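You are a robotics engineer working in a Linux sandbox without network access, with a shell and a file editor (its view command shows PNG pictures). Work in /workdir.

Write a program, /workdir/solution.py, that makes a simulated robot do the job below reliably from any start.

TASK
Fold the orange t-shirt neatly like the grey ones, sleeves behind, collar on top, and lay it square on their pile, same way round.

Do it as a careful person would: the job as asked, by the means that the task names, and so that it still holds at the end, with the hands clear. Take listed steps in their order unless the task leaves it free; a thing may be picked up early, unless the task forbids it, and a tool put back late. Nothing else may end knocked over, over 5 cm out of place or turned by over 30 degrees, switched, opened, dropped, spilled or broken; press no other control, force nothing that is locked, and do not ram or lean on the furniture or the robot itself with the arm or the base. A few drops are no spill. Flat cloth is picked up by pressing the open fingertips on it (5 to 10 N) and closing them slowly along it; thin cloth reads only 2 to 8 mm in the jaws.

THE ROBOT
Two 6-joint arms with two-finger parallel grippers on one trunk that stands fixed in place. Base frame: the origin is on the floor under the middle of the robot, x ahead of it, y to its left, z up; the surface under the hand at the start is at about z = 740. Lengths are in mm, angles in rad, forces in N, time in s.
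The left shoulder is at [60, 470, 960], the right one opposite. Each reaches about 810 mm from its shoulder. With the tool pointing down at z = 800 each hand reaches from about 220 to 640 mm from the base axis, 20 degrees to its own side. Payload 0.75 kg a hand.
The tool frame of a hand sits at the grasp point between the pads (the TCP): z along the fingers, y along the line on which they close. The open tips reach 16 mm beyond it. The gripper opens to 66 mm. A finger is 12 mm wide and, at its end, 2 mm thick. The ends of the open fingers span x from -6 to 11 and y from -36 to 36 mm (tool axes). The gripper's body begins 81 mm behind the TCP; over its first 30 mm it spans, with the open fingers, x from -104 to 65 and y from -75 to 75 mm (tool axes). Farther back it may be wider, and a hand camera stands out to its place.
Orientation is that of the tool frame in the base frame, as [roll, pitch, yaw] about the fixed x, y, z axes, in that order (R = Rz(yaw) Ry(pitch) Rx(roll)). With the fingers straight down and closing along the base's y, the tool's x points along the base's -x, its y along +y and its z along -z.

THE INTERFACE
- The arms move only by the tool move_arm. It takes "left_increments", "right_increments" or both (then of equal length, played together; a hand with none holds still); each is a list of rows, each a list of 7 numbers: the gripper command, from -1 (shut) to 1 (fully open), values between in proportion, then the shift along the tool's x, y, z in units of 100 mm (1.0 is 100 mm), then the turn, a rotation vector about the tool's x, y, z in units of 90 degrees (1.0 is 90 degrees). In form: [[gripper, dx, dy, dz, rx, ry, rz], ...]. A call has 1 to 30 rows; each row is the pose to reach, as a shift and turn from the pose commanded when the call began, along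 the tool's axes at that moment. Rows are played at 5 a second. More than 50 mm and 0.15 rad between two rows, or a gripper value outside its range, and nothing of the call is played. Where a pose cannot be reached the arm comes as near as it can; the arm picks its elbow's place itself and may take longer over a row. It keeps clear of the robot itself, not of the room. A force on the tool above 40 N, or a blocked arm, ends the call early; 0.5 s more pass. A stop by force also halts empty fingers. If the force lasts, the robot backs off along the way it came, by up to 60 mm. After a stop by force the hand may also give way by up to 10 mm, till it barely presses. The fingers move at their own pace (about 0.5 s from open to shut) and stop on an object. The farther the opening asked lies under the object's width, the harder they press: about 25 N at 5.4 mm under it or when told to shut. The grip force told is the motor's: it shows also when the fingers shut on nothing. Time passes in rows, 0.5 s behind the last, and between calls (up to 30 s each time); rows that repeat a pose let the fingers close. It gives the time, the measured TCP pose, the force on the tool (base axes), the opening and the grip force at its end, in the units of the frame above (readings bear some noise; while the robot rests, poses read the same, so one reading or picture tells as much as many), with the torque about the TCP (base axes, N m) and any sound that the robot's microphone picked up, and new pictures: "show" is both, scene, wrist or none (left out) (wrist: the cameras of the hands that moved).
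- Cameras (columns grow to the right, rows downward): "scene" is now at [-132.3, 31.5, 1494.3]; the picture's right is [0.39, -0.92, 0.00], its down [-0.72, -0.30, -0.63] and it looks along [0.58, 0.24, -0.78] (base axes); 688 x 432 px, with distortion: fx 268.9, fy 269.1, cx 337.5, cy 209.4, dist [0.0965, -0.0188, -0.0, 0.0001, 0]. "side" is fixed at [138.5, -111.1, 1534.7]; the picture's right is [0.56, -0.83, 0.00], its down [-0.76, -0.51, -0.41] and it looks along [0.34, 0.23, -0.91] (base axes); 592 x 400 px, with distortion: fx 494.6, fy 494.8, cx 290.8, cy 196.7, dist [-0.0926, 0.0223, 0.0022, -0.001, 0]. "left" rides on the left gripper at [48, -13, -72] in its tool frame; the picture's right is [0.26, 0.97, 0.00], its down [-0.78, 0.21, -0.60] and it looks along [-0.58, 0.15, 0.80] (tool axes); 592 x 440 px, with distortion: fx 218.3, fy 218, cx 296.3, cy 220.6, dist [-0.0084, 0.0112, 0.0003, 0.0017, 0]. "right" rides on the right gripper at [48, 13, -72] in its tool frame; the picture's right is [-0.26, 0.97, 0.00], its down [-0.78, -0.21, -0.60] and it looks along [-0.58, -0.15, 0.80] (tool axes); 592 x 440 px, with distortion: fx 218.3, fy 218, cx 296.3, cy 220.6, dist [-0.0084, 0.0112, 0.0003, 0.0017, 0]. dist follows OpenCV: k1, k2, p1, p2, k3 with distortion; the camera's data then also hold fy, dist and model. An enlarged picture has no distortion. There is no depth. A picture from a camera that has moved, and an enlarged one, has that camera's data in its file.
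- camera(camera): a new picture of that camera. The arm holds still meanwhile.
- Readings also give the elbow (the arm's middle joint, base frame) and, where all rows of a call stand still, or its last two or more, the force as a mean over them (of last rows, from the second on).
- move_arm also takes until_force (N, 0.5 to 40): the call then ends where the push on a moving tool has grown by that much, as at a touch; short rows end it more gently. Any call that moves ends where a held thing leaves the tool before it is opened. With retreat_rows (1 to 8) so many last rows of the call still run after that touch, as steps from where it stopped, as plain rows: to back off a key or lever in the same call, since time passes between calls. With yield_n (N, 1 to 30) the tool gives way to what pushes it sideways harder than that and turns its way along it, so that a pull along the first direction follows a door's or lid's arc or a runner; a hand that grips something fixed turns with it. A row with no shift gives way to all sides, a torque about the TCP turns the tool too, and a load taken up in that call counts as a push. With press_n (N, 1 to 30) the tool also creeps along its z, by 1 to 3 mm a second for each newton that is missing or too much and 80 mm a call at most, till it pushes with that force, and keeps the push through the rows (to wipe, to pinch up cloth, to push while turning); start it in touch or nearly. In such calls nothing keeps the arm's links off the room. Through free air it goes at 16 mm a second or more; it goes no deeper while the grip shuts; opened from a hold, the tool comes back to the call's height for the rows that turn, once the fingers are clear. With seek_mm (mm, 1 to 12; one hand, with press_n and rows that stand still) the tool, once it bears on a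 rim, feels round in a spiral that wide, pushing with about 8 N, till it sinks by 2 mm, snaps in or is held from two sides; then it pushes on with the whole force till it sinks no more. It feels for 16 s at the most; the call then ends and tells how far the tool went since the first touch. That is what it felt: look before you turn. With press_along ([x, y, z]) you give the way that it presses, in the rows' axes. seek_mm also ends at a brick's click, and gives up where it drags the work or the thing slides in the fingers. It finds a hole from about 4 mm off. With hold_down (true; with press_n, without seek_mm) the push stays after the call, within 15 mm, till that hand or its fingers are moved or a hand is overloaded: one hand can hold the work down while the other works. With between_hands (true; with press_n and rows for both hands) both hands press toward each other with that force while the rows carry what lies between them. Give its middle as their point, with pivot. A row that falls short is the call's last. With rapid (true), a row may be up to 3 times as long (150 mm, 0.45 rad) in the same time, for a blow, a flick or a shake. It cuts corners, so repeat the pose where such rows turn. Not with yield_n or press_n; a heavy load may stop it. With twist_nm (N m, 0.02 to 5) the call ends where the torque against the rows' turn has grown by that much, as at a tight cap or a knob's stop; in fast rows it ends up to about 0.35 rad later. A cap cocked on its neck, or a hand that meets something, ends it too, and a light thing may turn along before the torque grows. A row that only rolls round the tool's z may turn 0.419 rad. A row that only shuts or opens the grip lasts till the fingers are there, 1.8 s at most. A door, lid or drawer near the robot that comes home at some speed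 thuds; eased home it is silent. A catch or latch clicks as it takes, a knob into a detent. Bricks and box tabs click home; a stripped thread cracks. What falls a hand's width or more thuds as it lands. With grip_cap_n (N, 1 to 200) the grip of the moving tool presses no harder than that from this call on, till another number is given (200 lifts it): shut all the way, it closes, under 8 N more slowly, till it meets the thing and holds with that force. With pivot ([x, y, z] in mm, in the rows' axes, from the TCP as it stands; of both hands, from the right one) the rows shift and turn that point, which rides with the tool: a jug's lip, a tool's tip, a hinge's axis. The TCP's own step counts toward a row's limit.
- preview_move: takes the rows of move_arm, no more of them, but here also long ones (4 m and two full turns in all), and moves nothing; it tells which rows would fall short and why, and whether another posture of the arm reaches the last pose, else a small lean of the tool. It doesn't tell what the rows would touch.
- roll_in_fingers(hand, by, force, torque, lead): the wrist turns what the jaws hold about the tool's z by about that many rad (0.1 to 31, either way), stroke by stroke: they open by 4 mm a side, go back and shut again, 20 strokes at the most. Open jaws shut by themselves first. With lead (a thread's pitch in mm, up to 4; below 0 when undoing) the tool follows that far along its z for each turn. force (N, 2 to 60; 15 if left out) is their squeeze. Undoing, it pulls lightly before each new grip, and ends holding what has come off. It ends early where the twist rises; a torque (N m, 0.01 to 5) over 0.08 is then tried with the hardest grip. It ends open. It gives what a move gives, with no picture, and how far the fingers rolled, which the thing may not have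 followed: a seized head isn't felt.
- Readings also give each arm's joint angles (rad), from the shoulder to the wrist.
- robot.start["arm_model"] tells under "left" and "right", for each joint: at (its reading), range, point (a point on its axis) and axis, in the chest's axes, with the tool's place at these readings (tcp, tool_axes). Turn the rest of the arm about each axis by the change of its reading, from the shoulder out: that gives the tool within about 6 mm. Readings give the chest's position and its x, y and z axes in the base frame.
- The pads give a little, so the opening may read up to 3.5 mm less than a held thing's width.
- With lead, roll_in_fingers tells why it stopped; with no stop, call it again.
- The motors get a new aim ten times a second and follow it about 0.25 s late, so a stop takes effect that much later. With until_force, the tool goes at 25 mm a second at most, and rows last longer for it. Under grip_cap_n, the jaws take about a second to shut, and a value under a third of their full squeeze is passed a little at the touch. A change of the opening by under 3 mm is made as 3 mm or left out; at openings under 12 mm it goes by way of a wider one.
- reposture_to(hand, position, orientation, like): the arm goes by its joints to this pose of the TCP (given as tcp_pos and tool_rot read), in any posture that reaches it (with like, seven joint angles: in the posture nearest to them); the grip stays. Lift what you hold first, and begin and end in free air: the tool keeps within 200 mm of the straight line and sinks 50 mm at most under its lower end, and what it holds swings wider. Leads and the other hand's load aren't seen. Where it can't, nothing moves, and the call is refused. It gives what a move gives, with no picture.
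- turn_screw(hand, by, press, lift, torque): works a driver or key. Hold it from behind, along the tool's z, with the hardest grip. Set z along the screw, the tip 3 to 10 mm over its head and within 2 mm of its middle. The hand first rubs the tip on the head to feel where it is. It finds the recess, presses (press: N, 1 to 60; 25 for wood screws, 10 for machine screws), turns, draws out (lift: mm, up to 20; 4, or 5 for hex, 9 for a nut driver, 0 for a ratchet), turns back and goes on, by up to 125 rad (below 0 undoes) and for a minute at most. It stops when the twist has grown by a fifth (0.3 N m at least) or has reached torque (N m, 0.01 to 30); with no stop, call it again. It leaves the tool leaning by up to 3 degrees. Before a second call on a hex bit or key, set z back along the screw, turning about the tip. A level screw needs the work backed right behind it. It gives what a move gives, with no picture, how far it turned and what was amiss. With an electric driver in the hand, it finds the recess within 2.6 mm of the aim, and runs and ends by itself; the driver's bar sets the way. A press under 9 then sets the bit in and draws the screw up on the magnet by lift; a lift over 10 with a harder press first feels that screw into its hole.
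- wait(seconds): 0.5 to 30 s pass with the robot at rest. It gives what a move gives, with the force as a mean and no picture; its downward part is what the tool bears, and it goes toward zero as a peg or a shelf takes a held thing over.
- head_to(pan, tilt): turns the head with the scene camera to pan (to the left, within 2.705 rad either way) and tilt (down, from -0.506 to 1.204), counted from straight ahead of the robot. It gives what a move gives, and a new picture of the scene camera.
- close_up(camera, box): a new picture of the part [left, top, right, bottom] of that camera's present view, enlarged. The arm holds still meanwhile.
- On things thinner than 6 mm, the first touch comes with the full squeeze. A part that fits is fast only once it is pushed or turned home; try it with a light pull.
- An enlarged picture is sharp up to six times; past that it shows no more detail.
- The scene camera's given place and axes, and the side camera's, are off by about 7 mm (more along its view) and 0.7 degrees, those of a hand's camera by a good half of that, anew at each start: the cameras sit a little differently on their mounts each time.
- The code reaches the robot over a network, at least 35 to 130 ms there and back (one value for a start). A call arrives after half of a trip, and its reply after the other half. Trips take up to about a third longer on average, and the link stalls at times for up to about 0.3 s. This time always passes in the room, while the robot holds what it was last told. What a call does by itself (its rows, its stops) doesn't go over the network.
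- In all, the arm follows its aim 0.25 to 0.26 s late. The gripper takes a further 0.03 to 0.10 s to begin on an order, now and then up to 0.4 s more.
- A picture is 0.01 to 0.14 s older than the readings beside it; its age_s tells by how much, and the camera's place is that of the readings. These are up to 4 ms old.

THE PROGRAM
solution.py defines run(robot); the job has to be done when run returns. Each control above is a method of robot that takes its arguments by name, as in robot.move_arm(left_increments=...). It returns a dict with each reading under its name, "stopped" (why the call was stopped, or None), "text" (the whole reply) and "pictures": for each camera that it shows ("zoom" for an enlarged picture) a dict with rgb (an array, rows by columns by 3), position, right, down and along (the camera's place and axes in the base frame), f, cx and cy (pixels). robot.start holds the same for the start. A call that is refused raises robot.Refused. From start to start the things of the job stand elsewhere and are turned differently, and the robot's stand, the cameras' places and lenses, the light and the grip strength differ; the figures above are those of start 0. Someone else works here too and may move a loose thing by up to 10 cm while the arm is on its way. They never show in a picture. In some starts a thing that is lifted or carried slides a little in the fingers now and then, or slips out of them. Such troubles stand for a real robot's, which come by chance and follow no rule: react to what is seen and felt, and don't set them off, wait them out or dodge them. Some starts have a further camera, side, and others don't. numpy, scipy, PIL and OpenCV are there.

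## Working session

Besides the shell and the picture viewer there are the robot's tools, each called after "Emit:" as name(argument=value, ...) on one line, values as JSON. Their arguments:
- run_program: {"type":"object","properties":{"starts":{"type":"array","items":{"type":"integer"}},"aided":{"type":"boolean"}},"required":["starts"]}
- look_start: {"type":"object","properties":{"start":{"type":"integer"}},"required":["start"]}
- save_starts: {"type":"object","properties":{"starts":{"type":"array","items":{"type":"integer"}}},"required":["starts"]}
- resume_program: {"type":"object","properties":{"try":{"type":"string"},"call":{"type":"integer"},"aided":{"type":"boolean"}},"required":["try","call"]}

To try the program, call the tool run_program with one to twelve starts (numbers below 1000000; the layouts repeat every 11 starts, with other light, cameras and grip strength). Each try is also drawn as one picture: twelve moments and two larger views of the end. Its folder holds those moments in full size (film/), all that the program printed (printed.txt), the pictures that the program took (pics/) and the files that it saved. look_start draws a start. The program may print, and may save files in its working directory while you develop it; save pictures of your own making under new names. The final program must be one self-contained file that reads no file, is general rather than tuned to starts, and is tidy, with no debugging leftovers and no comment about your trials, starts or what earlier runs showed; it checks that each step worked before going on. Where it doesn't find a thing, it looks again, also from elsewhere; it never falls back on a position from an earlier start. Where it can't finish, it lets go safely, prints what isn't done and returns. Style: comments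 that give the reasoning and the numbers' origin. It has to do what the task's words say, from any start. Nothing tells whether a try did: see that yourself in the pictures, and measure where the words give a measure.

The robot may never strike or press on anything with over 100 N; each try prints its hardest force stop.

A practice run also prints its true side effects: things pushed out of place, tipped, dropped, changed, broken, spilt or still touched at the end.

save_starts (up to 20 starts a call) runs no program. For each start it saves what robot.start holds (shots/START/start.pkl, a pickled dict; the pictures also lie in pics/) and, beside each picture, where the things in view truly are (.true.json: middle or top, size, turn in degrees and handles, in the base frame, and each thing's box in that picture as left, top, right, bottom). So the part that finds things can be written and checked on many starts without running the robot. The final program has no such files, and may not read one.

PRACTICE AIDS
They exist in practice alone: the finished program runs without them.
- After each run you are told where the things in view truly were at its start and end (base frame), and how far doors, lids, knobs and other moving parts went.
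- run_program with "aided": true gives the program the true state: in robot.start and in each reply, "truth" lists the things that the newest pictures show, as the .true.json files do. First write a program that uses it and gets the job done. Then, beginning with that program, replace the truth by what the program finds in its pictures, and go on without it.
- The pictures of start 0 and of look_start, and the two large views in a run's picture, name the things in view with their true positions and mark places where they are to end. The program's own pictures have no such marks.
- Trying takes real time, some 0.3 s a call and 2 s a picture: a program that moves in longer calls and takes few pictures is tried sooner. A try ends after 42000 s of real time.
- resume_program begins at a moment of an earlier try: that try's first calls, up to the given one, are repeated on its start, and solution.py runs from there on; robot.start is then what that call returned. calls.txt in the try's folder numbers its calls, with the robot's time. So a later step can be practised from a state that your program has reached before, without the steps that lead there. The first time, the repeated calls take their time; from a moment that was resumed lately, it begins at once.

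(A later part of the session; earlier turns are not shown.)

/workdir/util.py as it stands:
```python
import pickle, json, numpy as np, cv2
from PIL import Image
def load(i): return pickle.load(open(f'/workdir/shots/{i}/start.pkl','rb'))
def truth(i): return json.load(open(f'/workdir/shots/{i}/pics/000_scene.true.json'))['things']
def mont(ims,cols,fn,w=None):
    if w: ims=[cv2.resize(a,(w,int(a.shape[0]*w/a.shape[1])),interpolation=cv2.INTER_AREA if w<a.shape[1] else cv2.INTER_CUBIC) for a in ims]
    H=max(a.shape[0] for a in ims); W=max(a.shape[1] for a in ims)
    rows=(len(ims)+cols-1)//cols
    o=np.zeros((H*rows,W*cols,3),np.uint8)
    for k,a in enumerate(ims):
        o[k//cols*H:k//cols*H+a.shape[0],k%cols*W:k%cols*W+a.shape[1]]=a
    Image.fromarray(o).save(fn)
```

View /workdir/tmp/a.png

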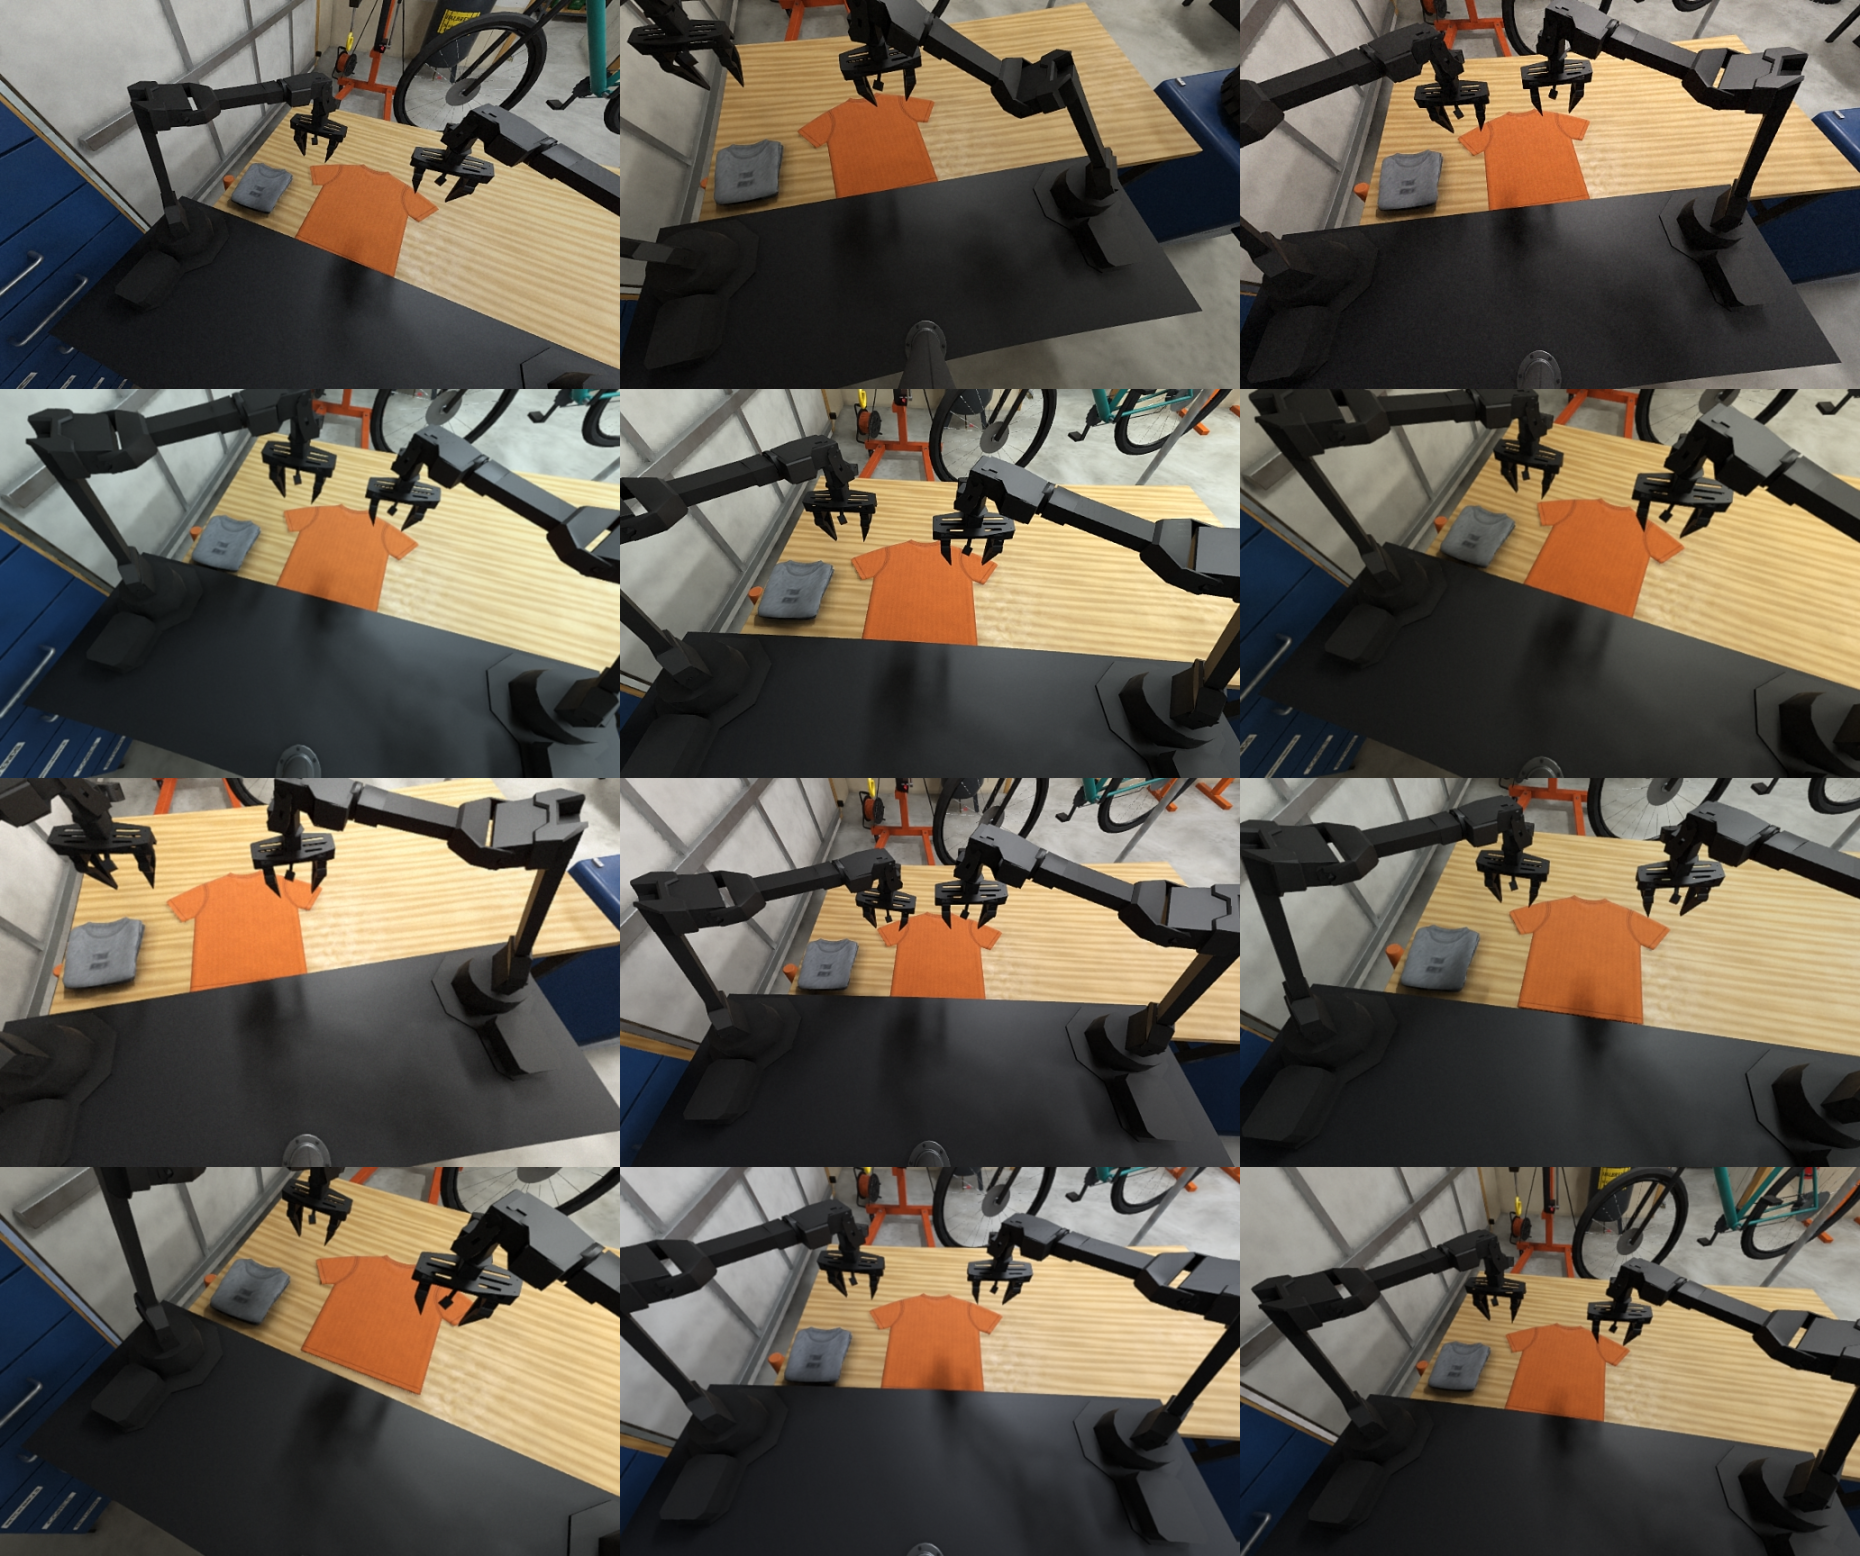

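View /workdir/tmp/b.png

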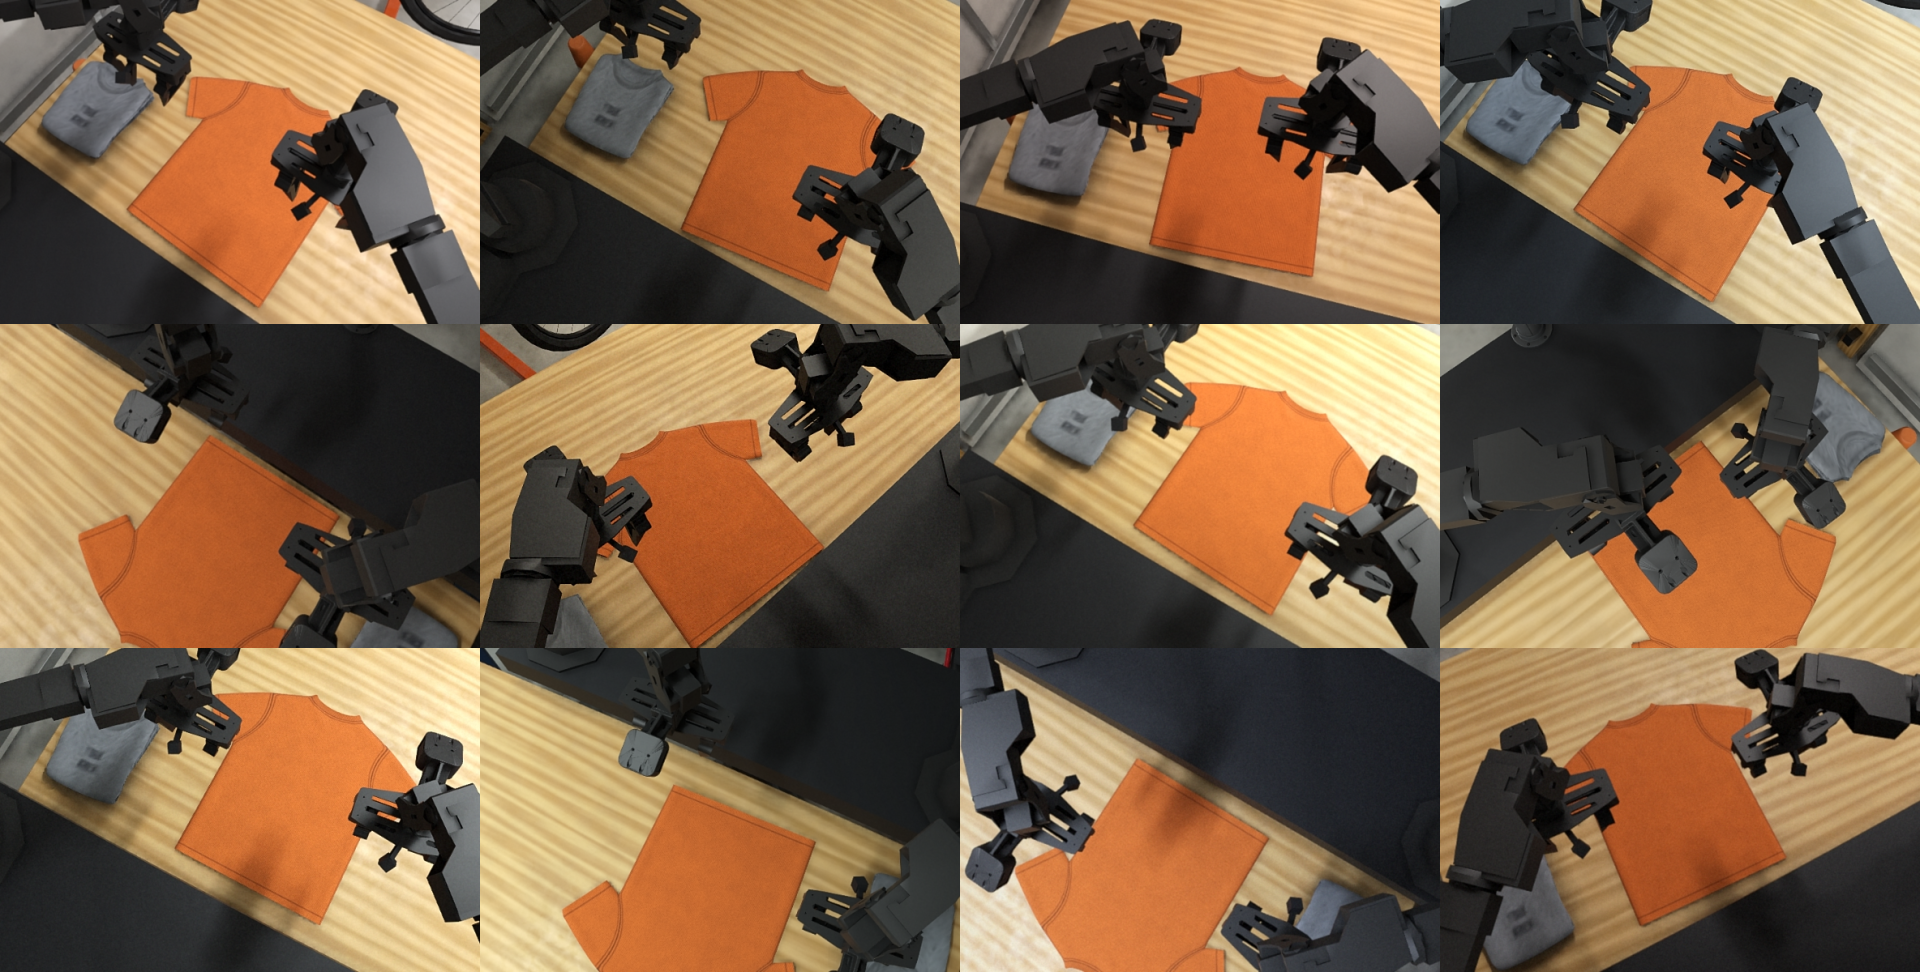

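```bash
cd /workdir; cat >> util.py <<'E'
def project(p,P):
    P=np.asarray(P,float); d=P-np.asarray(p['position'])
    z=d@np.asarray(p['along']); x=d@np.asarray(p['right'])/z; y=d@np.asarray(p['down'])/z
    if p.get('dist') is not None:
        k1,k2,p1,p2,k3=p['dist']; r2=x*x+y*y; k=1+k1*r2+k2*r2*r2+k3*r2**3
        x,y=x*k+2*p1*x*y+p2*(r2+2*x*x), y*k+p1*(r2+2*y*y)+2*p2*x*y
    return np.stack([p['f']*x+p['cx'],p.get('fy',p['f'])*y+p['cy']],-1),z
def topdown(p,z=742,x0=100,x1=800,y0=-400,y1=650,s=1.0,grid=True):
    xs=np.arange(x1,x0,-1/s); ys=np.arange(y1,y0,-1/s)
    X,Y=np.meshgrid(xs,ys,indexing='ij')
    uv,d=project(p,np.stack([X,Y,np.full_like(X,z)],-1))
    uv[d<=0]=-10
    o=cv2.remap(p['rgb'],uv[...,0].astype(np.float32),uv[...,1].astype(np.float32),cv2.INTER_CUBIC)
    if grid:
        for x in range(int(np.ceil(x0/100))*100,int(x1),100):
            r=int((x1-x)*s); o[min(r,o.shape[0]-1),::4]=(0,255,255); cv2.putText(o,str(x),(2,r-2),0,0.4,(0,0,255),1)
        for y in range(int(np.ceil(y0/100))*100,int(y1),100):
            c=int((y1-y)*s); o[::4,min(c,o.shape[1]-1)]=(0,255,255); cv2.putText(o,str(y),(c+2,12),0,0.4,(0,0,255),1)
    return o
def loadpic(fn):
    p=json.load(open(fn[:-4]+'.json')); p['rgb']=np.array(Image.open(fn).convert('RGB')); return p
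E
python3 -c "
from util import *
mont([topdown(load(1)['pictures']['side'],s=0.9),topdown(load(9)['pictures']['scene'],s=0.9),topdown(load(8)['pictures']['side'],s=0.9),topdown(load(0)['pictures']['left'],s=0.9)],2,'tmp/a.png')
mont([topdown(load(i)['pictures']['side'],z=780,x0=220,x1=520,y0=300,y1=600,s=2) for i in (1,0,6)],3,'tmp/b.png')
"
```

```text
(no output)
```

View /workdir/tmp/a.png

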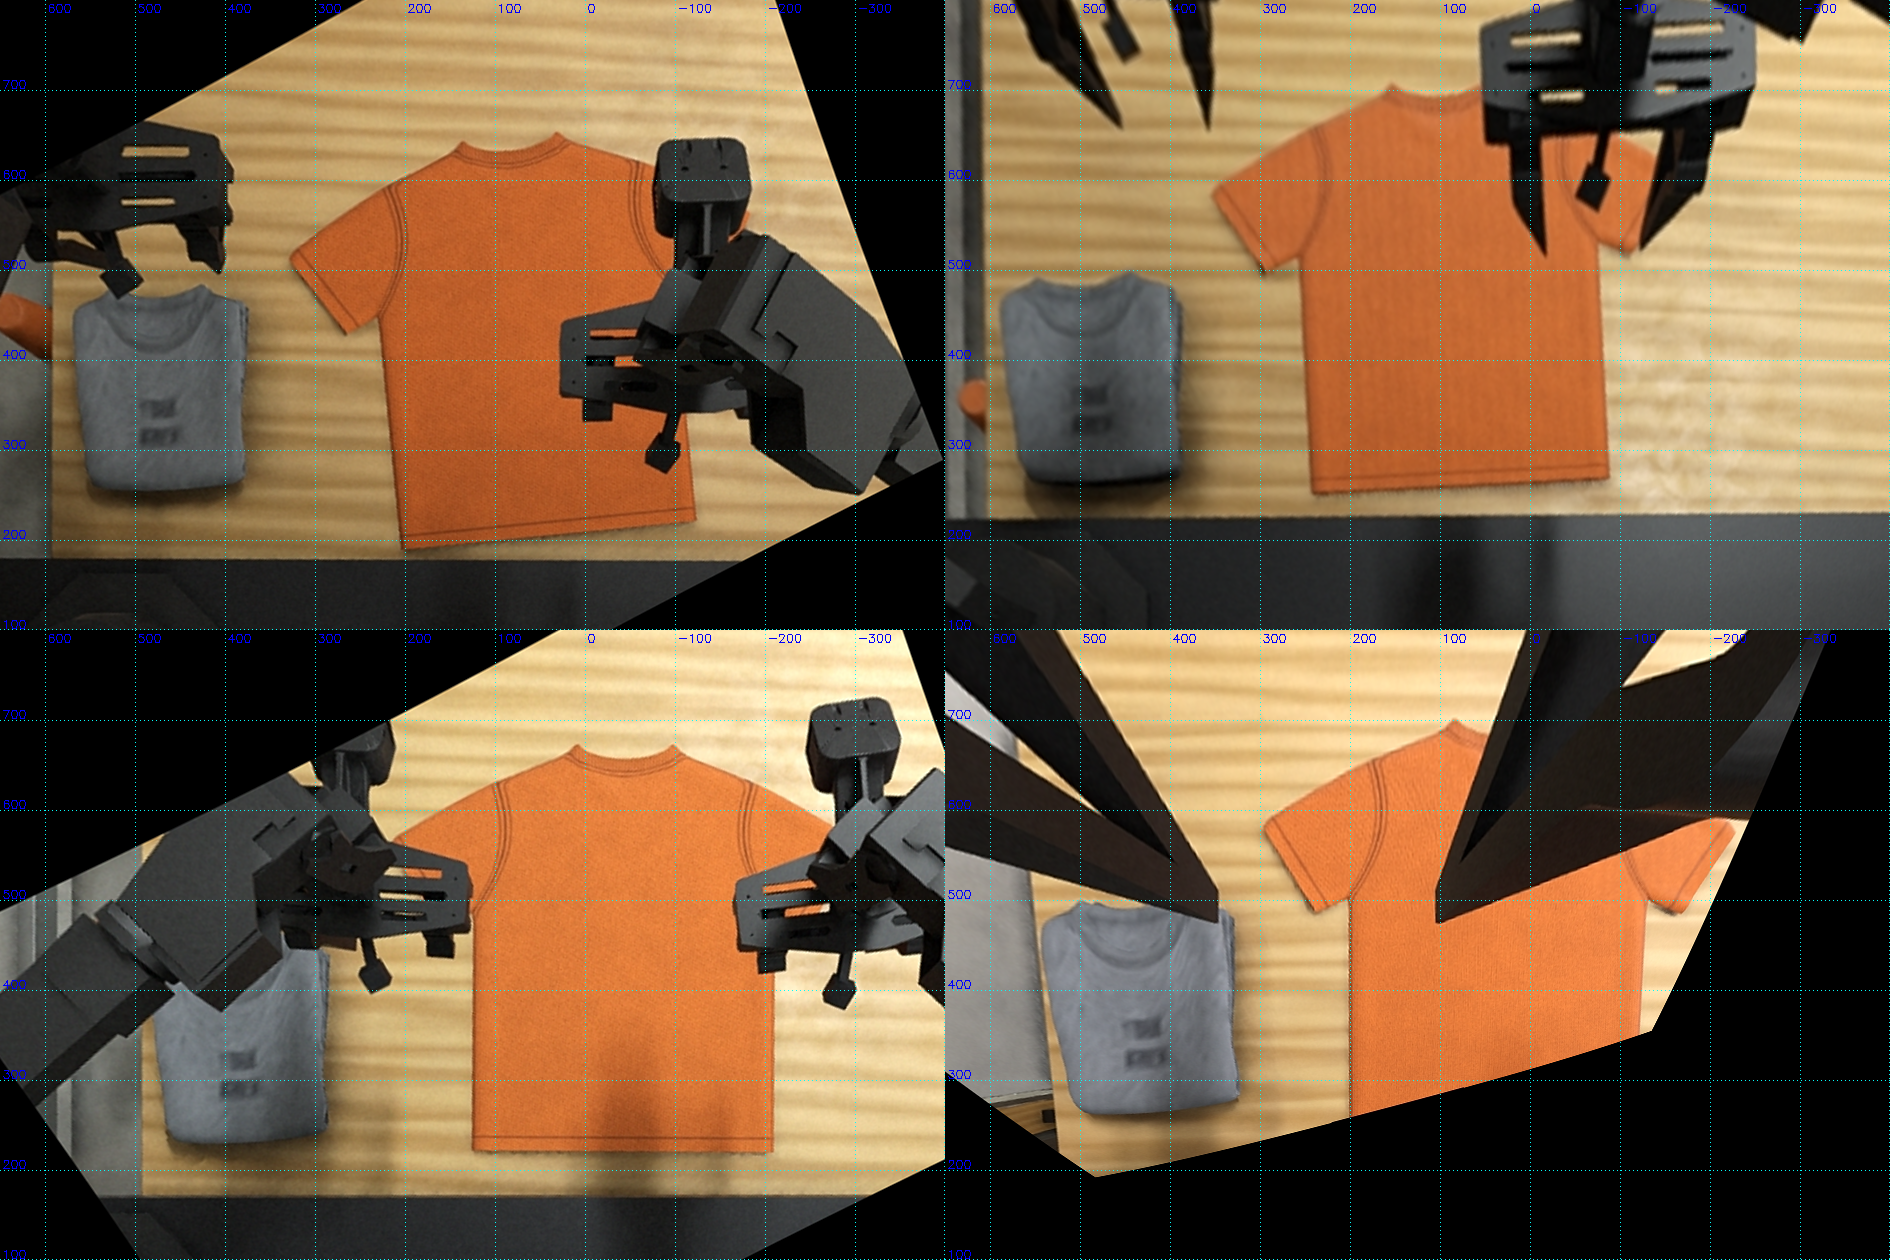

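View /workdir/tmp/b.png

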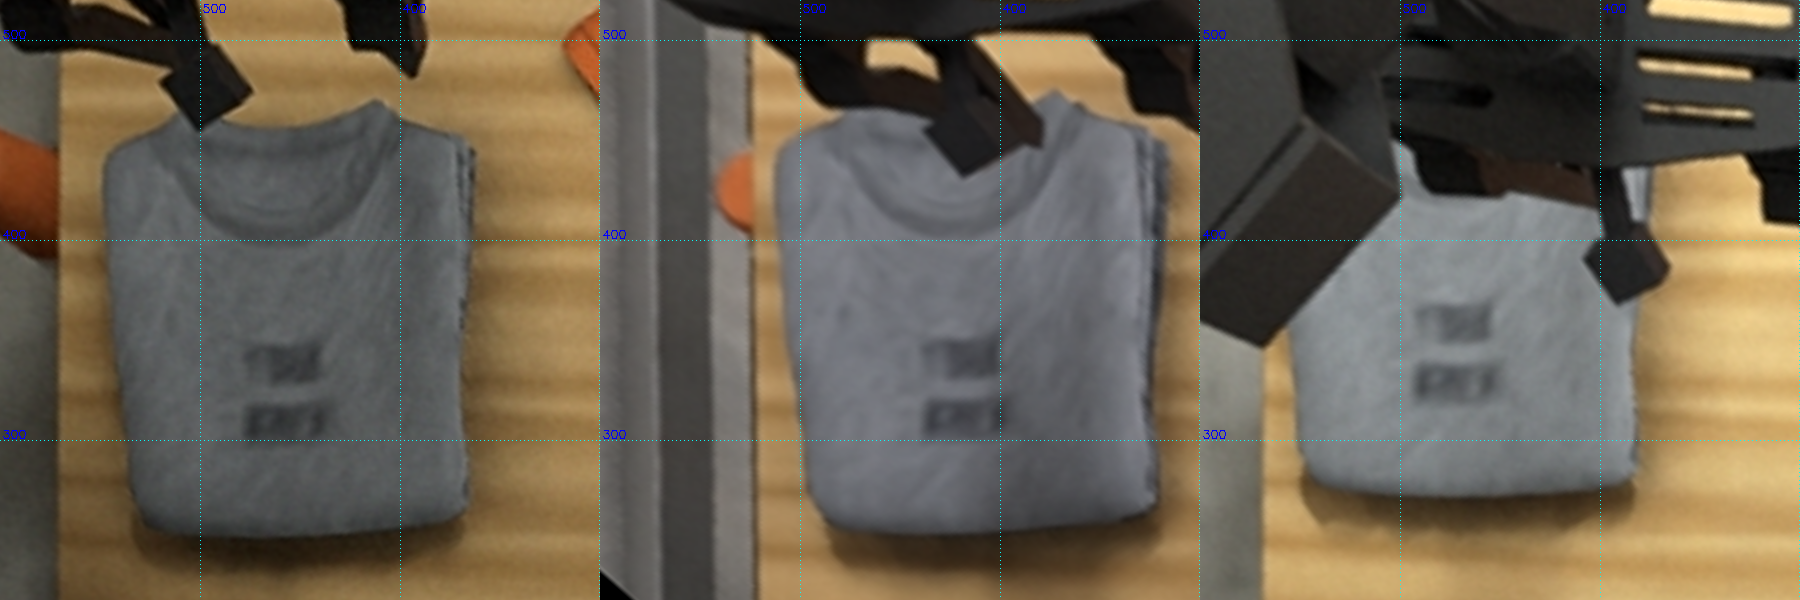

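```bash
cd /workdir; cat > lib0.py <<'E'
import time, json, pickle
import numpy as np, cv2
from scipy.spatial.transform import Rotation as Rot, Slerp
from PIL import Image
np.set_printoptions(precision=1, suppress=True, linewidth=200)
SH={'left':np.array([60.,470,960]),'right':np.array([60.,-470,960])}
DOWN=Rot.from_euler('xyz',[np.pi,0,np.pi])
def ori(yaw=0.,tilt=0.,roll=0.):
    """yaw: heading of the tool's -x (deg); tilt: tips swing toward that heading; roll: about the heading"""
    return Rot.from_euler('z',yaw,degrees=True)*Rot.from_euler('x',roll,degrees=True)*Rot.from_euler('y',-tilt,degrees=True)*DOWN
class Bot:
    def __init__(s,robot):
        s.r=robot; s.last=robot.start; s.cmd={}; s.g={}
        for h in SH:
            s.cmd[h]=s.meas(h); s.g[h]=1. if s.last[h+'_width']>60 else -1.
        s.t0=time.time()
    def meas(s,h):
        return np.array(s.last[h+'_tcp_pos'],float),Rot.from_euler('xyz',s.last[h+'_tool_rot'])
    def sync(s,h,dz=0.):
        p,R=s.meas(h); s.cmd[h]=(p+[0,0,dz],s.cmd[h][1])
    def rep(s,tag,hs):
        L=s.last
        for h in hs:
            p,R=s.meas(h); c,C=s.cmd[h]
            print(f"{tag:10s} t={L['t']:.1f} rt={time.time()-s.t0:.0f} {h[0]} p={p} e={p-c} er={np.degrees((R*C.inv()).as_rotvec())} F={L[h+'_wrist_force']} w={L[h+'_width']} ff={L[h+'_finger_force']} st={L['stopped']}")
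    def play(s,rows,tag='',**kw):
        n=max(len(v) for v in rows.values())
        for a in range(0,n,30):
            args={}
            for h,v in rows.items():
                v=(v+[v[-1]]*n)[:n][a:a+30]
                p0,R0=s.cmd[h]
                args[h+'_increments']=[[float(g)]+[float(x) for x in R0.inv().apply(p-p0)/100]+[float(x) for x in (R0.inv()*R).as_rotvec()/(np.pi/2)] for p,R,g in v]
                s.cmd[h]=v[-1][:2]; s.g[h]=v[-1][2]
            k=dict(kw)
            if a+30<n: k.pop('show',None)
            s.last=s.r.move_arm(**args,**k)
            s.rep(tag,rows)
            if s.last['stopped']: print(s.last['text']); break
        return s.last
    def line(s,h,p=None,R=None,g=None,n=None,step=40,frm=None):
        p0,R0,g0=frm or (*s.cmd[h],s.g[h])
        p=p0 if p is None else np.array(p,float); R=R0 if R is None else R; g=g0 if g is None else g
        rv=(R*R0.inv()).as_rotvec()
        m=max(1,int(np.ceil(np.linalg.norm(p-p0)/step)),int(np.ceil(np.linalg.norm(rv)/0.14)))
        n=max(n or 1,m)
        return [(p0+(p-p0)*k/n,Rot.from_rotvec(rv*k/n)*R0,g0+(g-g0)*k/n) for k in range(1,n+1)]
    def go(s,tag='go',step=40,n=None,hold=0,kw={},**hs):
        n=max([n or 1]+[len(s.line(h,*v,step=step)) for h,v in hs.items()])
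        rows={h:s.line(h,*v,n=n,step=step) for h,v in hs.items()}
        rows={h:v+[v[-1]]*hold for h,v in rows.items()}
        return s.play(rows,tag,**kw)
    def snap(s,*cams):
        out=[]
        for c in cams:
            try: out.append(s.r.camera(camera=c))
            except s.r.Refused as e: print('refused',e)
        return out
E
cat > exp.py <<'E'
def run(robot):
    b=Bot(robot)
    print([k for k in robot.start])
    T=robot.start['truth']; print(T)
    r=robot.head_to(pan=0.2,tilt=0.95); print(r['text'])
    b.go(left=([330,470,1000],ori(0)),right=([330,-400,1000],ori(0)),kw=dict(show='scene'))
    print(b.last['text'])
    r=robot.close_up(camera='scene',box=[200,80,520,320]); print(r['text'],{k:(v if k!='rgb' else v.shape) for k,v in r['pictures']['zoom'].items()})
    # left sleeve, start 0
    P=np.array([545,255,0.])
    R=ori(-25)
    b.go(left=(P+[0,0,800],R),kw=dict(show='both'))
    b.go(left=(P+[0,0,775],R),step=10)
    b.go('touch',left=(P+[0,0,740],R),step=4,kw=dict(until_force=4))
    print(b.last['text'])
    b.sync('left')
    b.go('press',left=(None,None,1),n=6,kw=dict(press_n=7))
    print(b.last['text'])
    b.go('close',left=(None,None,-1),n=12,hold=2,kw=dict(press_n=7,show='both'))
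    print(b.last['text'])
    b.sync('left')
    b.go('lift',left=(P+[0,-40,860],R),step=20,kw=dict(show='both'))
    b.snap('side')
    b.go('over',left=(P+[0,-160,880],R),step=20,kw=dict(show='both'))
    b.snap('side')
    b.go('down',left=(P+[0,-260,780],ori(-45,30)),step=20,kw=dict(show='both'))
    b.snap('side')
    b.go('open',left=(None,None,1),n=4)
    b.go('up',left=(P+[0,-240,900],ori(-45,30)),step=30)
    b.go(left=([330,470,1000],ori(0)),kw=dict(show='scene'))
    b.snap('side')
    print(b.last.get('truth'))
E
cat lib0.py exp.py > solution.py
```

```text
(no output)
```

Emit:
run_program(starts=[0], aided=true)

```text
start 0: the program ran to its end; ended at 31 s after 18 calls; force stops 0; side effects: none; picture: runs/002_start0/film.png
truly, at the start (base frame, mm): orange t-shirt middle [443.0, 36.0, 742.0], its own corners (two of the hem, then the upper outer ends) [[205.0, -121.0, 742.0], [218.0, 211.0, 742.0], [568.0, 283.0, 743.0], [548.0, -221.0, 743.0]], the middle of its top edge [646.0, 28.0, 742.0], 100% lying open; folded grey t-shirt middle [369.0, 414.0, 771.0], turned -87.0 degrees; folded grey t-shirt middle [380.0, 419.0, 750.0], turned -90.0 degrees
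truly, at the end (base frame, mm): orange t-shirt middle [447.0, 11.0, 745.0], its own corners (two of the hem, then the upper outer ends) [[209.0, -114.0, 742.0], [231.0, 124.0, 748.0], [566.0, 30.0, 757.0], [550.0, -215.0, 742.0]], the middle of its top edge [648.0, 33.0, 742.0], 78% lying open; folded grey t-shirt middle [369.0, 414.0, 771.0], turned -87.0 degrees; folded grey t-shirt middle [380.0, 419.0, 750.0], turned -90.0 degrees
0.0001], [-0.0002, -0.0001, 1.0]]
head pan, tilt: [0.202, 0.949]
close      t=19.2 rt=257 l p=[551.  253.7 756.9] e=[ 5.3  1.9 -1.4] er=[-0.7 -1.   0.2] F=[-2.4, 2.0, 9.6] w=4.6 ff=3.6 st=None
t: 19.2
left_tcp_pos: [551.0, 253.7, 756.9]
left_tool_rot: [-3.138, 0.021, 2.709]
left_wrist_force: [-2.4, 2.0, 9.6]
left_mean force: [-1.66, 1.59, 9.07]
left_wrist_torque: [0.01, 0.07, -0.01]
left_width: 4.6
left_finger_force: 3.6
left_joint angles: [0.414, 0.89, 0.0, 1.19, 0.005, 1.044, -0.023]
left_elbow: [307.9, 361.1, 1103.0]
right_tcp_pos: [327.6, -399.5, 998.5]
right_tool_rot: [3.131, -0.006, 3.14]
right_wrist_force: [0.3, 0.5, 0.8]
right_mean force: [0.56, 0.47, 0.43]
right_wrist_torque: [-0.03, 0.05, 0.02]
right_width: 65.9
right_finger_force: 0.0
right_joint angles: [0.25, -0.244, 0.0, 2.042, 0.012, 1.349, 0.248]
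right_elbow: [45.0, -473.8, 1264.9]
left joints allow a turn about the tool's z of: [2.967, -2.967]
chest position: [-0.2, 0.0, 960.0]
chest axes: [[1.0, 0.0, 0.0002], [0.0, 1.0, 0.0001], [-0.0002, -0.0001, 1.0]]
head pan, tilt: [0.202, 0.949]
lift       t=21.0 rt=278 l p=[535.4 216.5 834.8] e=[ -9.6   1.5 -25.2] er=[ 0.4  1.7 -0.3] F=[0.8, -0.1, -4.4] w=2.2 ff=25.0 st=None
over       t=22.8 rt=296 l p=[537.3 115.8 864.7] e=[ -7.7  20.8 -15.3] er=[ 0.1  0.7 -0.4] F=[-2.9, 1.8, 0.9] w=2.2 ff=24.7 st=None
down       t=25.1 rt=324 l p=[540.6  15.9 772.8] e=[-4.4 20.9 -7.2] er=[-0.3 -0.2  0.1] F=[1.2, -0.9, 1.9] w=2.2 ff=24.9 st=None
open       t=26.5 rt=342 l p=[540.3  15.6 772.3] e=[-4.7 20.6 -7.7] er=[-0.2 -0.3  0. ] F=[-1.8, 2.8, 2.3] w=65.6 ff=0.0 st=None
up         t=28.1 rt=358 l p=[534.9  36.5 866.3] e=[-10.1  21.5 -33.7] er=[ 1.4  1.4 -0.1] F=[1.3, -1.2, -3.9] w=65.6 ff=0.0 st=None
go         t=31.3 rt=366 l p=[327.2 489.3 985. ] e=[ -2.8  19.3 -15. ] er=[-1.   0.1 -0.2] F=[6.0, 0.0, 0.1] w=65.6 ff=0.0 st=None
[{'name': 'orange t-shirt', 'centre': [447.0, 11.0, 745.0], 'corners': [[209.0, -114.0, 742.0], [550.0, -215.0, 742.0], [643.0, 123.0, 748.0], [224.0, 134.0, 748.0]], 'top_z': 776.0, 'own_corners': [[209.0, -114.0, 742.0], [231.0, 124.0, 748.0], [566.0, 30.0, 757.0], [550.0, -215.0, 742.0]], 'lies_open': 0.78, 'neck': [648.0, 33.0, 742.0]}, {'name': 'folded grey t-shirt', 'centre': [369.0, 414.0, 771.0], 'size': [189.0, 229.0, 21.0], 'yaw': -87.0, 'tilt': 0, 'foot_top_z': [761.0, 782.0]}, {'name': 'folded grey t-shirt', 'centre': [380.0, 419.0, 750.0], 'size': [189.0, 229.0, 21.0], 'yaw': -90.0, 'tilt': 0, 'foot_top_z': [738.0, 762.0]}]
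```

```bash
cd /workdir; ls -R . | grep -v '^000_' | tail -80 | head -5; ls
```

```text
./shots/16:
pics
start.pkl

./shots/16/pics:
exp.py
lib0.py
pics
runs
shots
solution.py
start0
tmp
util.py
```

```bash
cd /workdir/runs/002_start0; ls . pics film; cat calls.txt; grep -E "rt=|^\[|\{" printed.txt | cut -c1-400; grep -v -E "^(left_|right_|chest|head|t:)" printed.txt | grep -v rt= | cut -c1-300
```

```text
.:
calls.txt
film
film.png
pics
printed.txt
solution.py

film:
00_0s.png
01_1s.png
02_3s.png
03_3s.png
04_6s.png
05_19s.png
06_21s.png
07_23s.png
08_25s.png
09_25s.png
10_31s.png
11_31s.png

pics:
000_left.json
000_left.png
000_right.json
000_right.png
000_scene.json
000_scene.png
000_side.json
000_side.png
001_scene.json
001_scene.png
002_scene.json
002_scene.png
003_zoom.json
003_zoom.png
004_left.json
004_left.png
004_scene.json
004_scene.png
008_left.json
008_left.png
008_scene.json
008_scene.png
009_left.json
009_left.png
009_scene.json
009_scene.png
010_side.json
010_side.png
011_left.json
011_left.png
011_scene.json
011_scene.png
012_side.json
012_side.png
013_left.json
013_left.png
013_scene.json
013_scene.png
014_side.json
014_side.png
017_scene.json
017_scene.png
018_side.json
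018_side.png
1 1.2 s head_to
2 3.4 s move_arm
3 3.5 s close_up
4 6.0 s move_arm
5 7.2 s move_arm
6 9.3 s move_arm
7 11.0 s move_arm
8 19.2 s move_arm
9 21.0 s move_arm
10 21.0 s camera
11 22.8 s move_arm
12 22.9 s camera
13 25.1 s move_arm
14 25.1 s camera
15 26.5 s move_arm
16 28.1 s move_arm
17 31.3 s move_arm
18 31.4 s camera
['stopped', 'text', 't', 'left_tcp_pos', 'left_tool_rot', 'left_wrist_force', 'left_wrist_torque', 'left_width', 'left_finger_force', 'left_joint angles', 'left_elbow', 'right_tcp_pos', 'right_tool_rot', 'right_wrist_force', 'right_wrist_torque', 'right_width', 'right_finger_force', 'right_joint angles', 'right_elbow', 'chest position', 'chest axes', 'head pan, tilt', 'truth', 'pictures', 'arm_mod
[{'name': 'orange t-shirt', 'centre': [443.0, 36.0, 742.0], 'corners': [[205.0, -121.0, 742.0], [548.0, -221.0, 743.0], [568.0, 283.0, 743.0], [218.0, 211.0, 742.0]], 'top_z': 748.0, 'own_corners': [[205.0, -121.0, 742.0], [218.0, 211.0, 742.0], [568.0, 283.0, 743.0], [548.0, -221.0, 743.0]], 'lies_open': 1.0, 'neck': [646.0, 28.0, 742.0]}, {'name': 'folded grey t-shirt', 'centre': [369.0, 414.0, 
go         t=3.4 rt=12 l p=[331.2 469.5 998.4] e=[ 1.2 -0.5 -1.6] er=[-0.6  0.3 -0. ] F=[4.8, 0.3, 1.3] w=65.9 ff=0.1 st=None
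go         t=3.4 rt=12 r p=[ 328.8 -398.8  999.2] e=[-1.2  1.2 -0.8] er=[ 0.1  0.5 -0. ] F=[6.0, 1.8, 1.8] w=65.9 ff=0.0 st=None
1.84 times; it has an f, cx and cy of its own {'position': array([-131.1,   15.6, 1489.7]), 'right': array([ 0.2, -1. ,  0. ]), 'down': array([-0.8, -0.2, -0.6]), 'along': array([ 0.6,  0.1, -0.8]), 'f': 494.7, 'cx': 305.8, 'cy': 233.0, 'age_s': 0.026, 'rgb': (433, 688, 3)}
go         t=6.0 rt=21 l p=[543.3 252.7 802.1] e=[-1.7 -2.3  2.1] er=[-0.3  0.   0.3] F=[-7.1, 3.8, 0.7] w=65.9 ff=0.1 st=None
go         t=7.2 rt=24 l p=[544.2 252.5 778.7] e=[-0.8 -2.5  3.7] er=[-0.2  0.3 -0.2] F=[-4.2, 2.4, 1.1] w=65.9 ff=0.0 st=None
touch      t=9.3 rt=65 l p=[545.7 251.8 758.3] e=[ 0.7 -3.2 18.3] er=[-0.3 -0.  -0. ] F=[5.7, -2.1, 2.9] w=65.9 ff=0.1 st=stopped in row 8 (left hand): the force on the tool changed by as much as was asked; the commanded pose now lies on the row's line, as far along as the tool got
press      t=11.0 rt=126 l p=[546.5 251.5 758.3] e=[ 0.8 -0.3  0. ] er=[-0.4 -0.1  0.3] F=[-7.6, 3.1, 10.6] w=65.9 ff=0.0 st=None
close      t=19.2 rt=257 l p=[551.  253.7 756.9] e=[ 5.3  1.9 -1.4] er=[-0.7 -1.   0.2] F=[-2.4, 2.0, 9.6] w=4.6 ff=3.6 st=None
lift       t=21.0 rt=278 l p=[535.4 216.5 834.8] e=[ -9.6   1.5 -25.2] er=[ 0.4  1.7 -0.3] F=[0.8, -0.1, -4.4] w=2.2 ff=25.0 st=None
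over       t=22.8 rt=296 l p=[537.3 115.8 864.7] e=[ -7.7  20.8 -15.3] er=[ 0.1  0.7 -0.4] F=[-2.9, 1.8, 0.9] w=2.2 ff=24.7 st=None
down       t=25.1 rt=324 l p=[540.6  15.9 772.8] e=[-4.4 20.9 -7.2] er=[-0.3 -0.2  0.1] F=[1.2, -0.9, 1.9] w=2.2 ff=24.9 st=None
open       t=26.5 rt=342 l p=[540.3  15.6 772.3] e=[-4.7 20.6 -7.7] er=[-0.2 -0.3  0. ] F=[-1.8, 2.8, 2.3] w=65.6 ff=0.0 st=None
up         t=28.1 rt=358 l p=[534.9  36.5 866.3] e=[-10.1  21.5 -33.7] er=[ 1.4  1.4 -0.1] F=[1.3, -1.2, -3.9] w=65.6 ff=0.0 st=None
go         t=31.3 rt=366 l p=[327.2 489.3 985. ] e=[ -2.8  19.3 -15. ] er=[-1.   0.1 -0.2] F=[6.0, 0.0, 0.1] w=65.6 ff=0.0 st=None
[{'name': 'orange t-shirt', 'centre': [447.0, 11.0, 745.0], 'corners': [[209.0, -114.0, 742.0], [550.0, -215.0, 742.0], [643.0, 123.0, 748.0], [224.0, 134.0, 748.0]], 'top_z': 776.0, 'own_corners': [[209.0, -114.0, 742.0], [231.0, 124.0, 748.0], [566.0, 30.0, 757.0], [550.0, -215.0, 742.0]], 'lies_open': 0.78, 'neck': [648.0, 33.0, 742.0]}, {'name': 'folded grey t-shirt', 'centre': [369.0, 414.0, 
['stopped', 'text', 't', 'left_tcp_pos', 'left_tool_rot', 'left_wrist_force', 'left_wrist_torque', 'left_width', 'left_finger_force', 'left_joint angles', 'left_elbow', 'right_tcp_pos', 'right_tool_rot', 'right_wrist_force', 'right_wrist_torque', 'right_width', 'right_finger_force', 'right_joint ang
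[{'name': 'orange t-shirt', 'centre': [443.0, 36.0, 742.0], 'corners': [[205.0, -121.0, 742.0], [548.0, -221.0, 743.0], [568.0, 283.0, 743.0], [218.0, 211.0, 742.0]], 'top_z': 748.0, 'own_corners': [[205.0, -121.0, 742.0], [218.0, 211.0, 742.0], [568.0, 283.0, 743.0], [548.0, -221.0, 743.0]], 'lies_
left joints allow a turn about the tool's z of: [2.967, -2.967]
right joints allow a turn about the tool's z of: [2.793, -3.316]
1.84 times; it has an f, cx and cy of its own {'position': array([-131.1,   15.6, 1489.7]), 'right': array([ 0.2, -1. ,  0. ]), 'down': array([-0.8, -0.2, -0.6]), 'along': array([ 0.6,  0.1, -0.8]), 'f': 494.7, 'cx': 305.8, 'cy': 233.0, 'age_s': 0.026, 'rgb': (433, 688, 3)}
left joints allow a turn about the tool's z of: [2.967, -2.967]
stopped in row 8 (left hand): the force on the tool changed by as much as was asked; the commanded pose now lies on the row's line, as far along as the tool got
left joints allow a turn about the tool's z of: [2.967, -2.967]
stopped in row 8 (left hand): the force on the tool changed by as much as was asked; the commanded pose now lies on the row's line, as far along as the tool got
left joints allow a turn about the tool's z of: [2.967, -2.967]
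left joints allow a turn about the tool's z of: [2.967, -2.967]
[{'name': 'orange t-shirt', 'centre': [447.0, 11.0, 745.0], 'corners': [[209.0, -114.0, 742.0], [550.0, -215.0, 742.0], [643.0, 123.0, 748.0], [224.0, 134.0, 748.0]], 'top_z': 776.0, 'own_corners': [[209.0, -114.0, 742.0], [231.0, 124.0, 748.0], [566.0, 30.0, 757.0], [550.0, -215.0, 742.0]], 'lies_o
```

View /workdir/runs/002_start0/film.png

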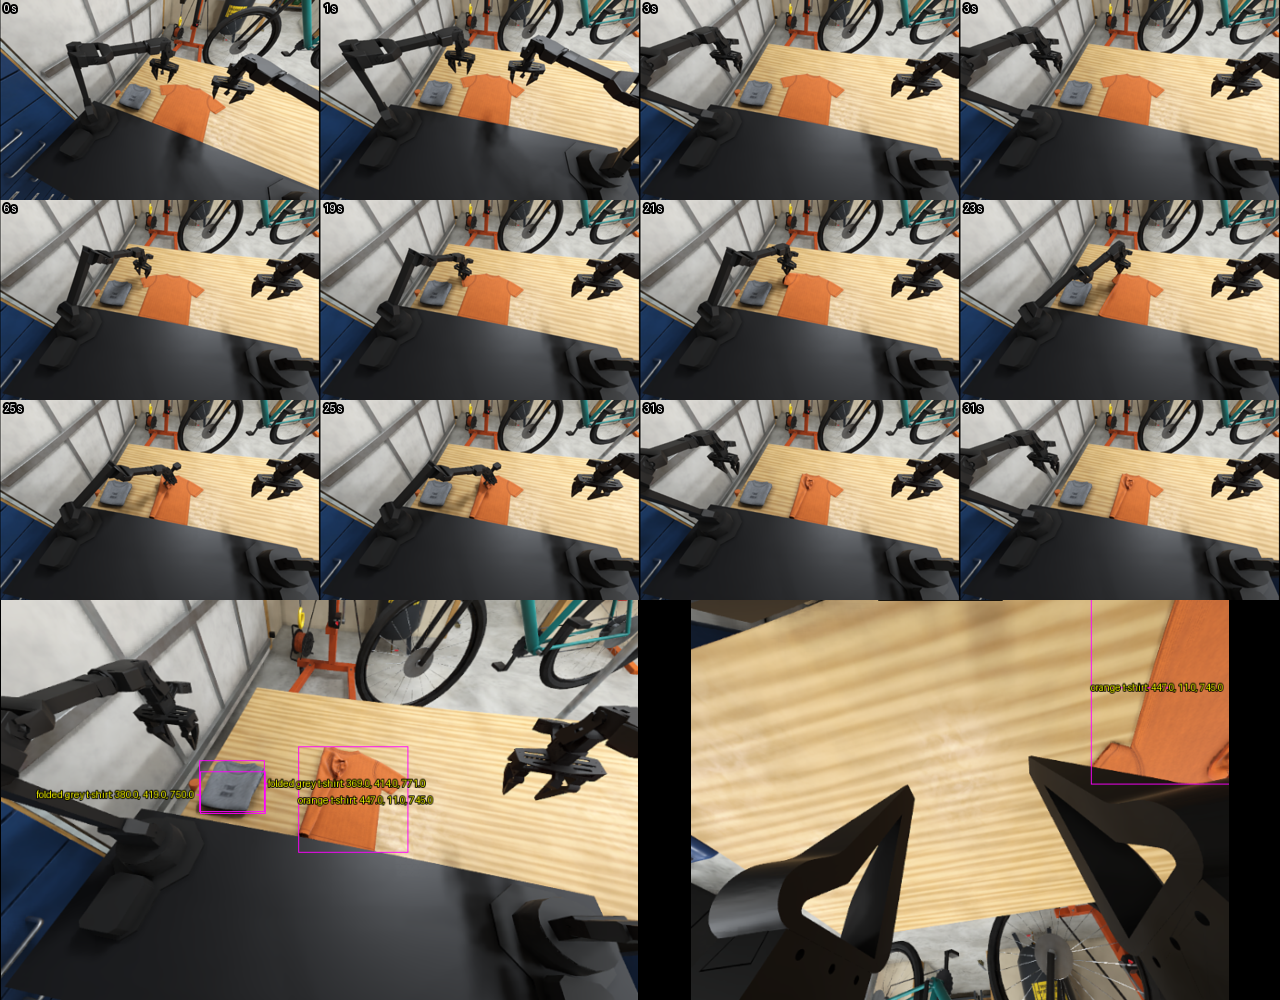

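```bash
cd /workdir; python3 -c "
from util import *
d='runs/002_start0/pics/'
mont([loadpic(d+n+'.png')['rgb'] for n in ['010_side','012_side','014_side','018_side','004_left','008_left','009_left','011_left','013_left']],3,'tmp/a.png')
"
```

```text
(no output)
```

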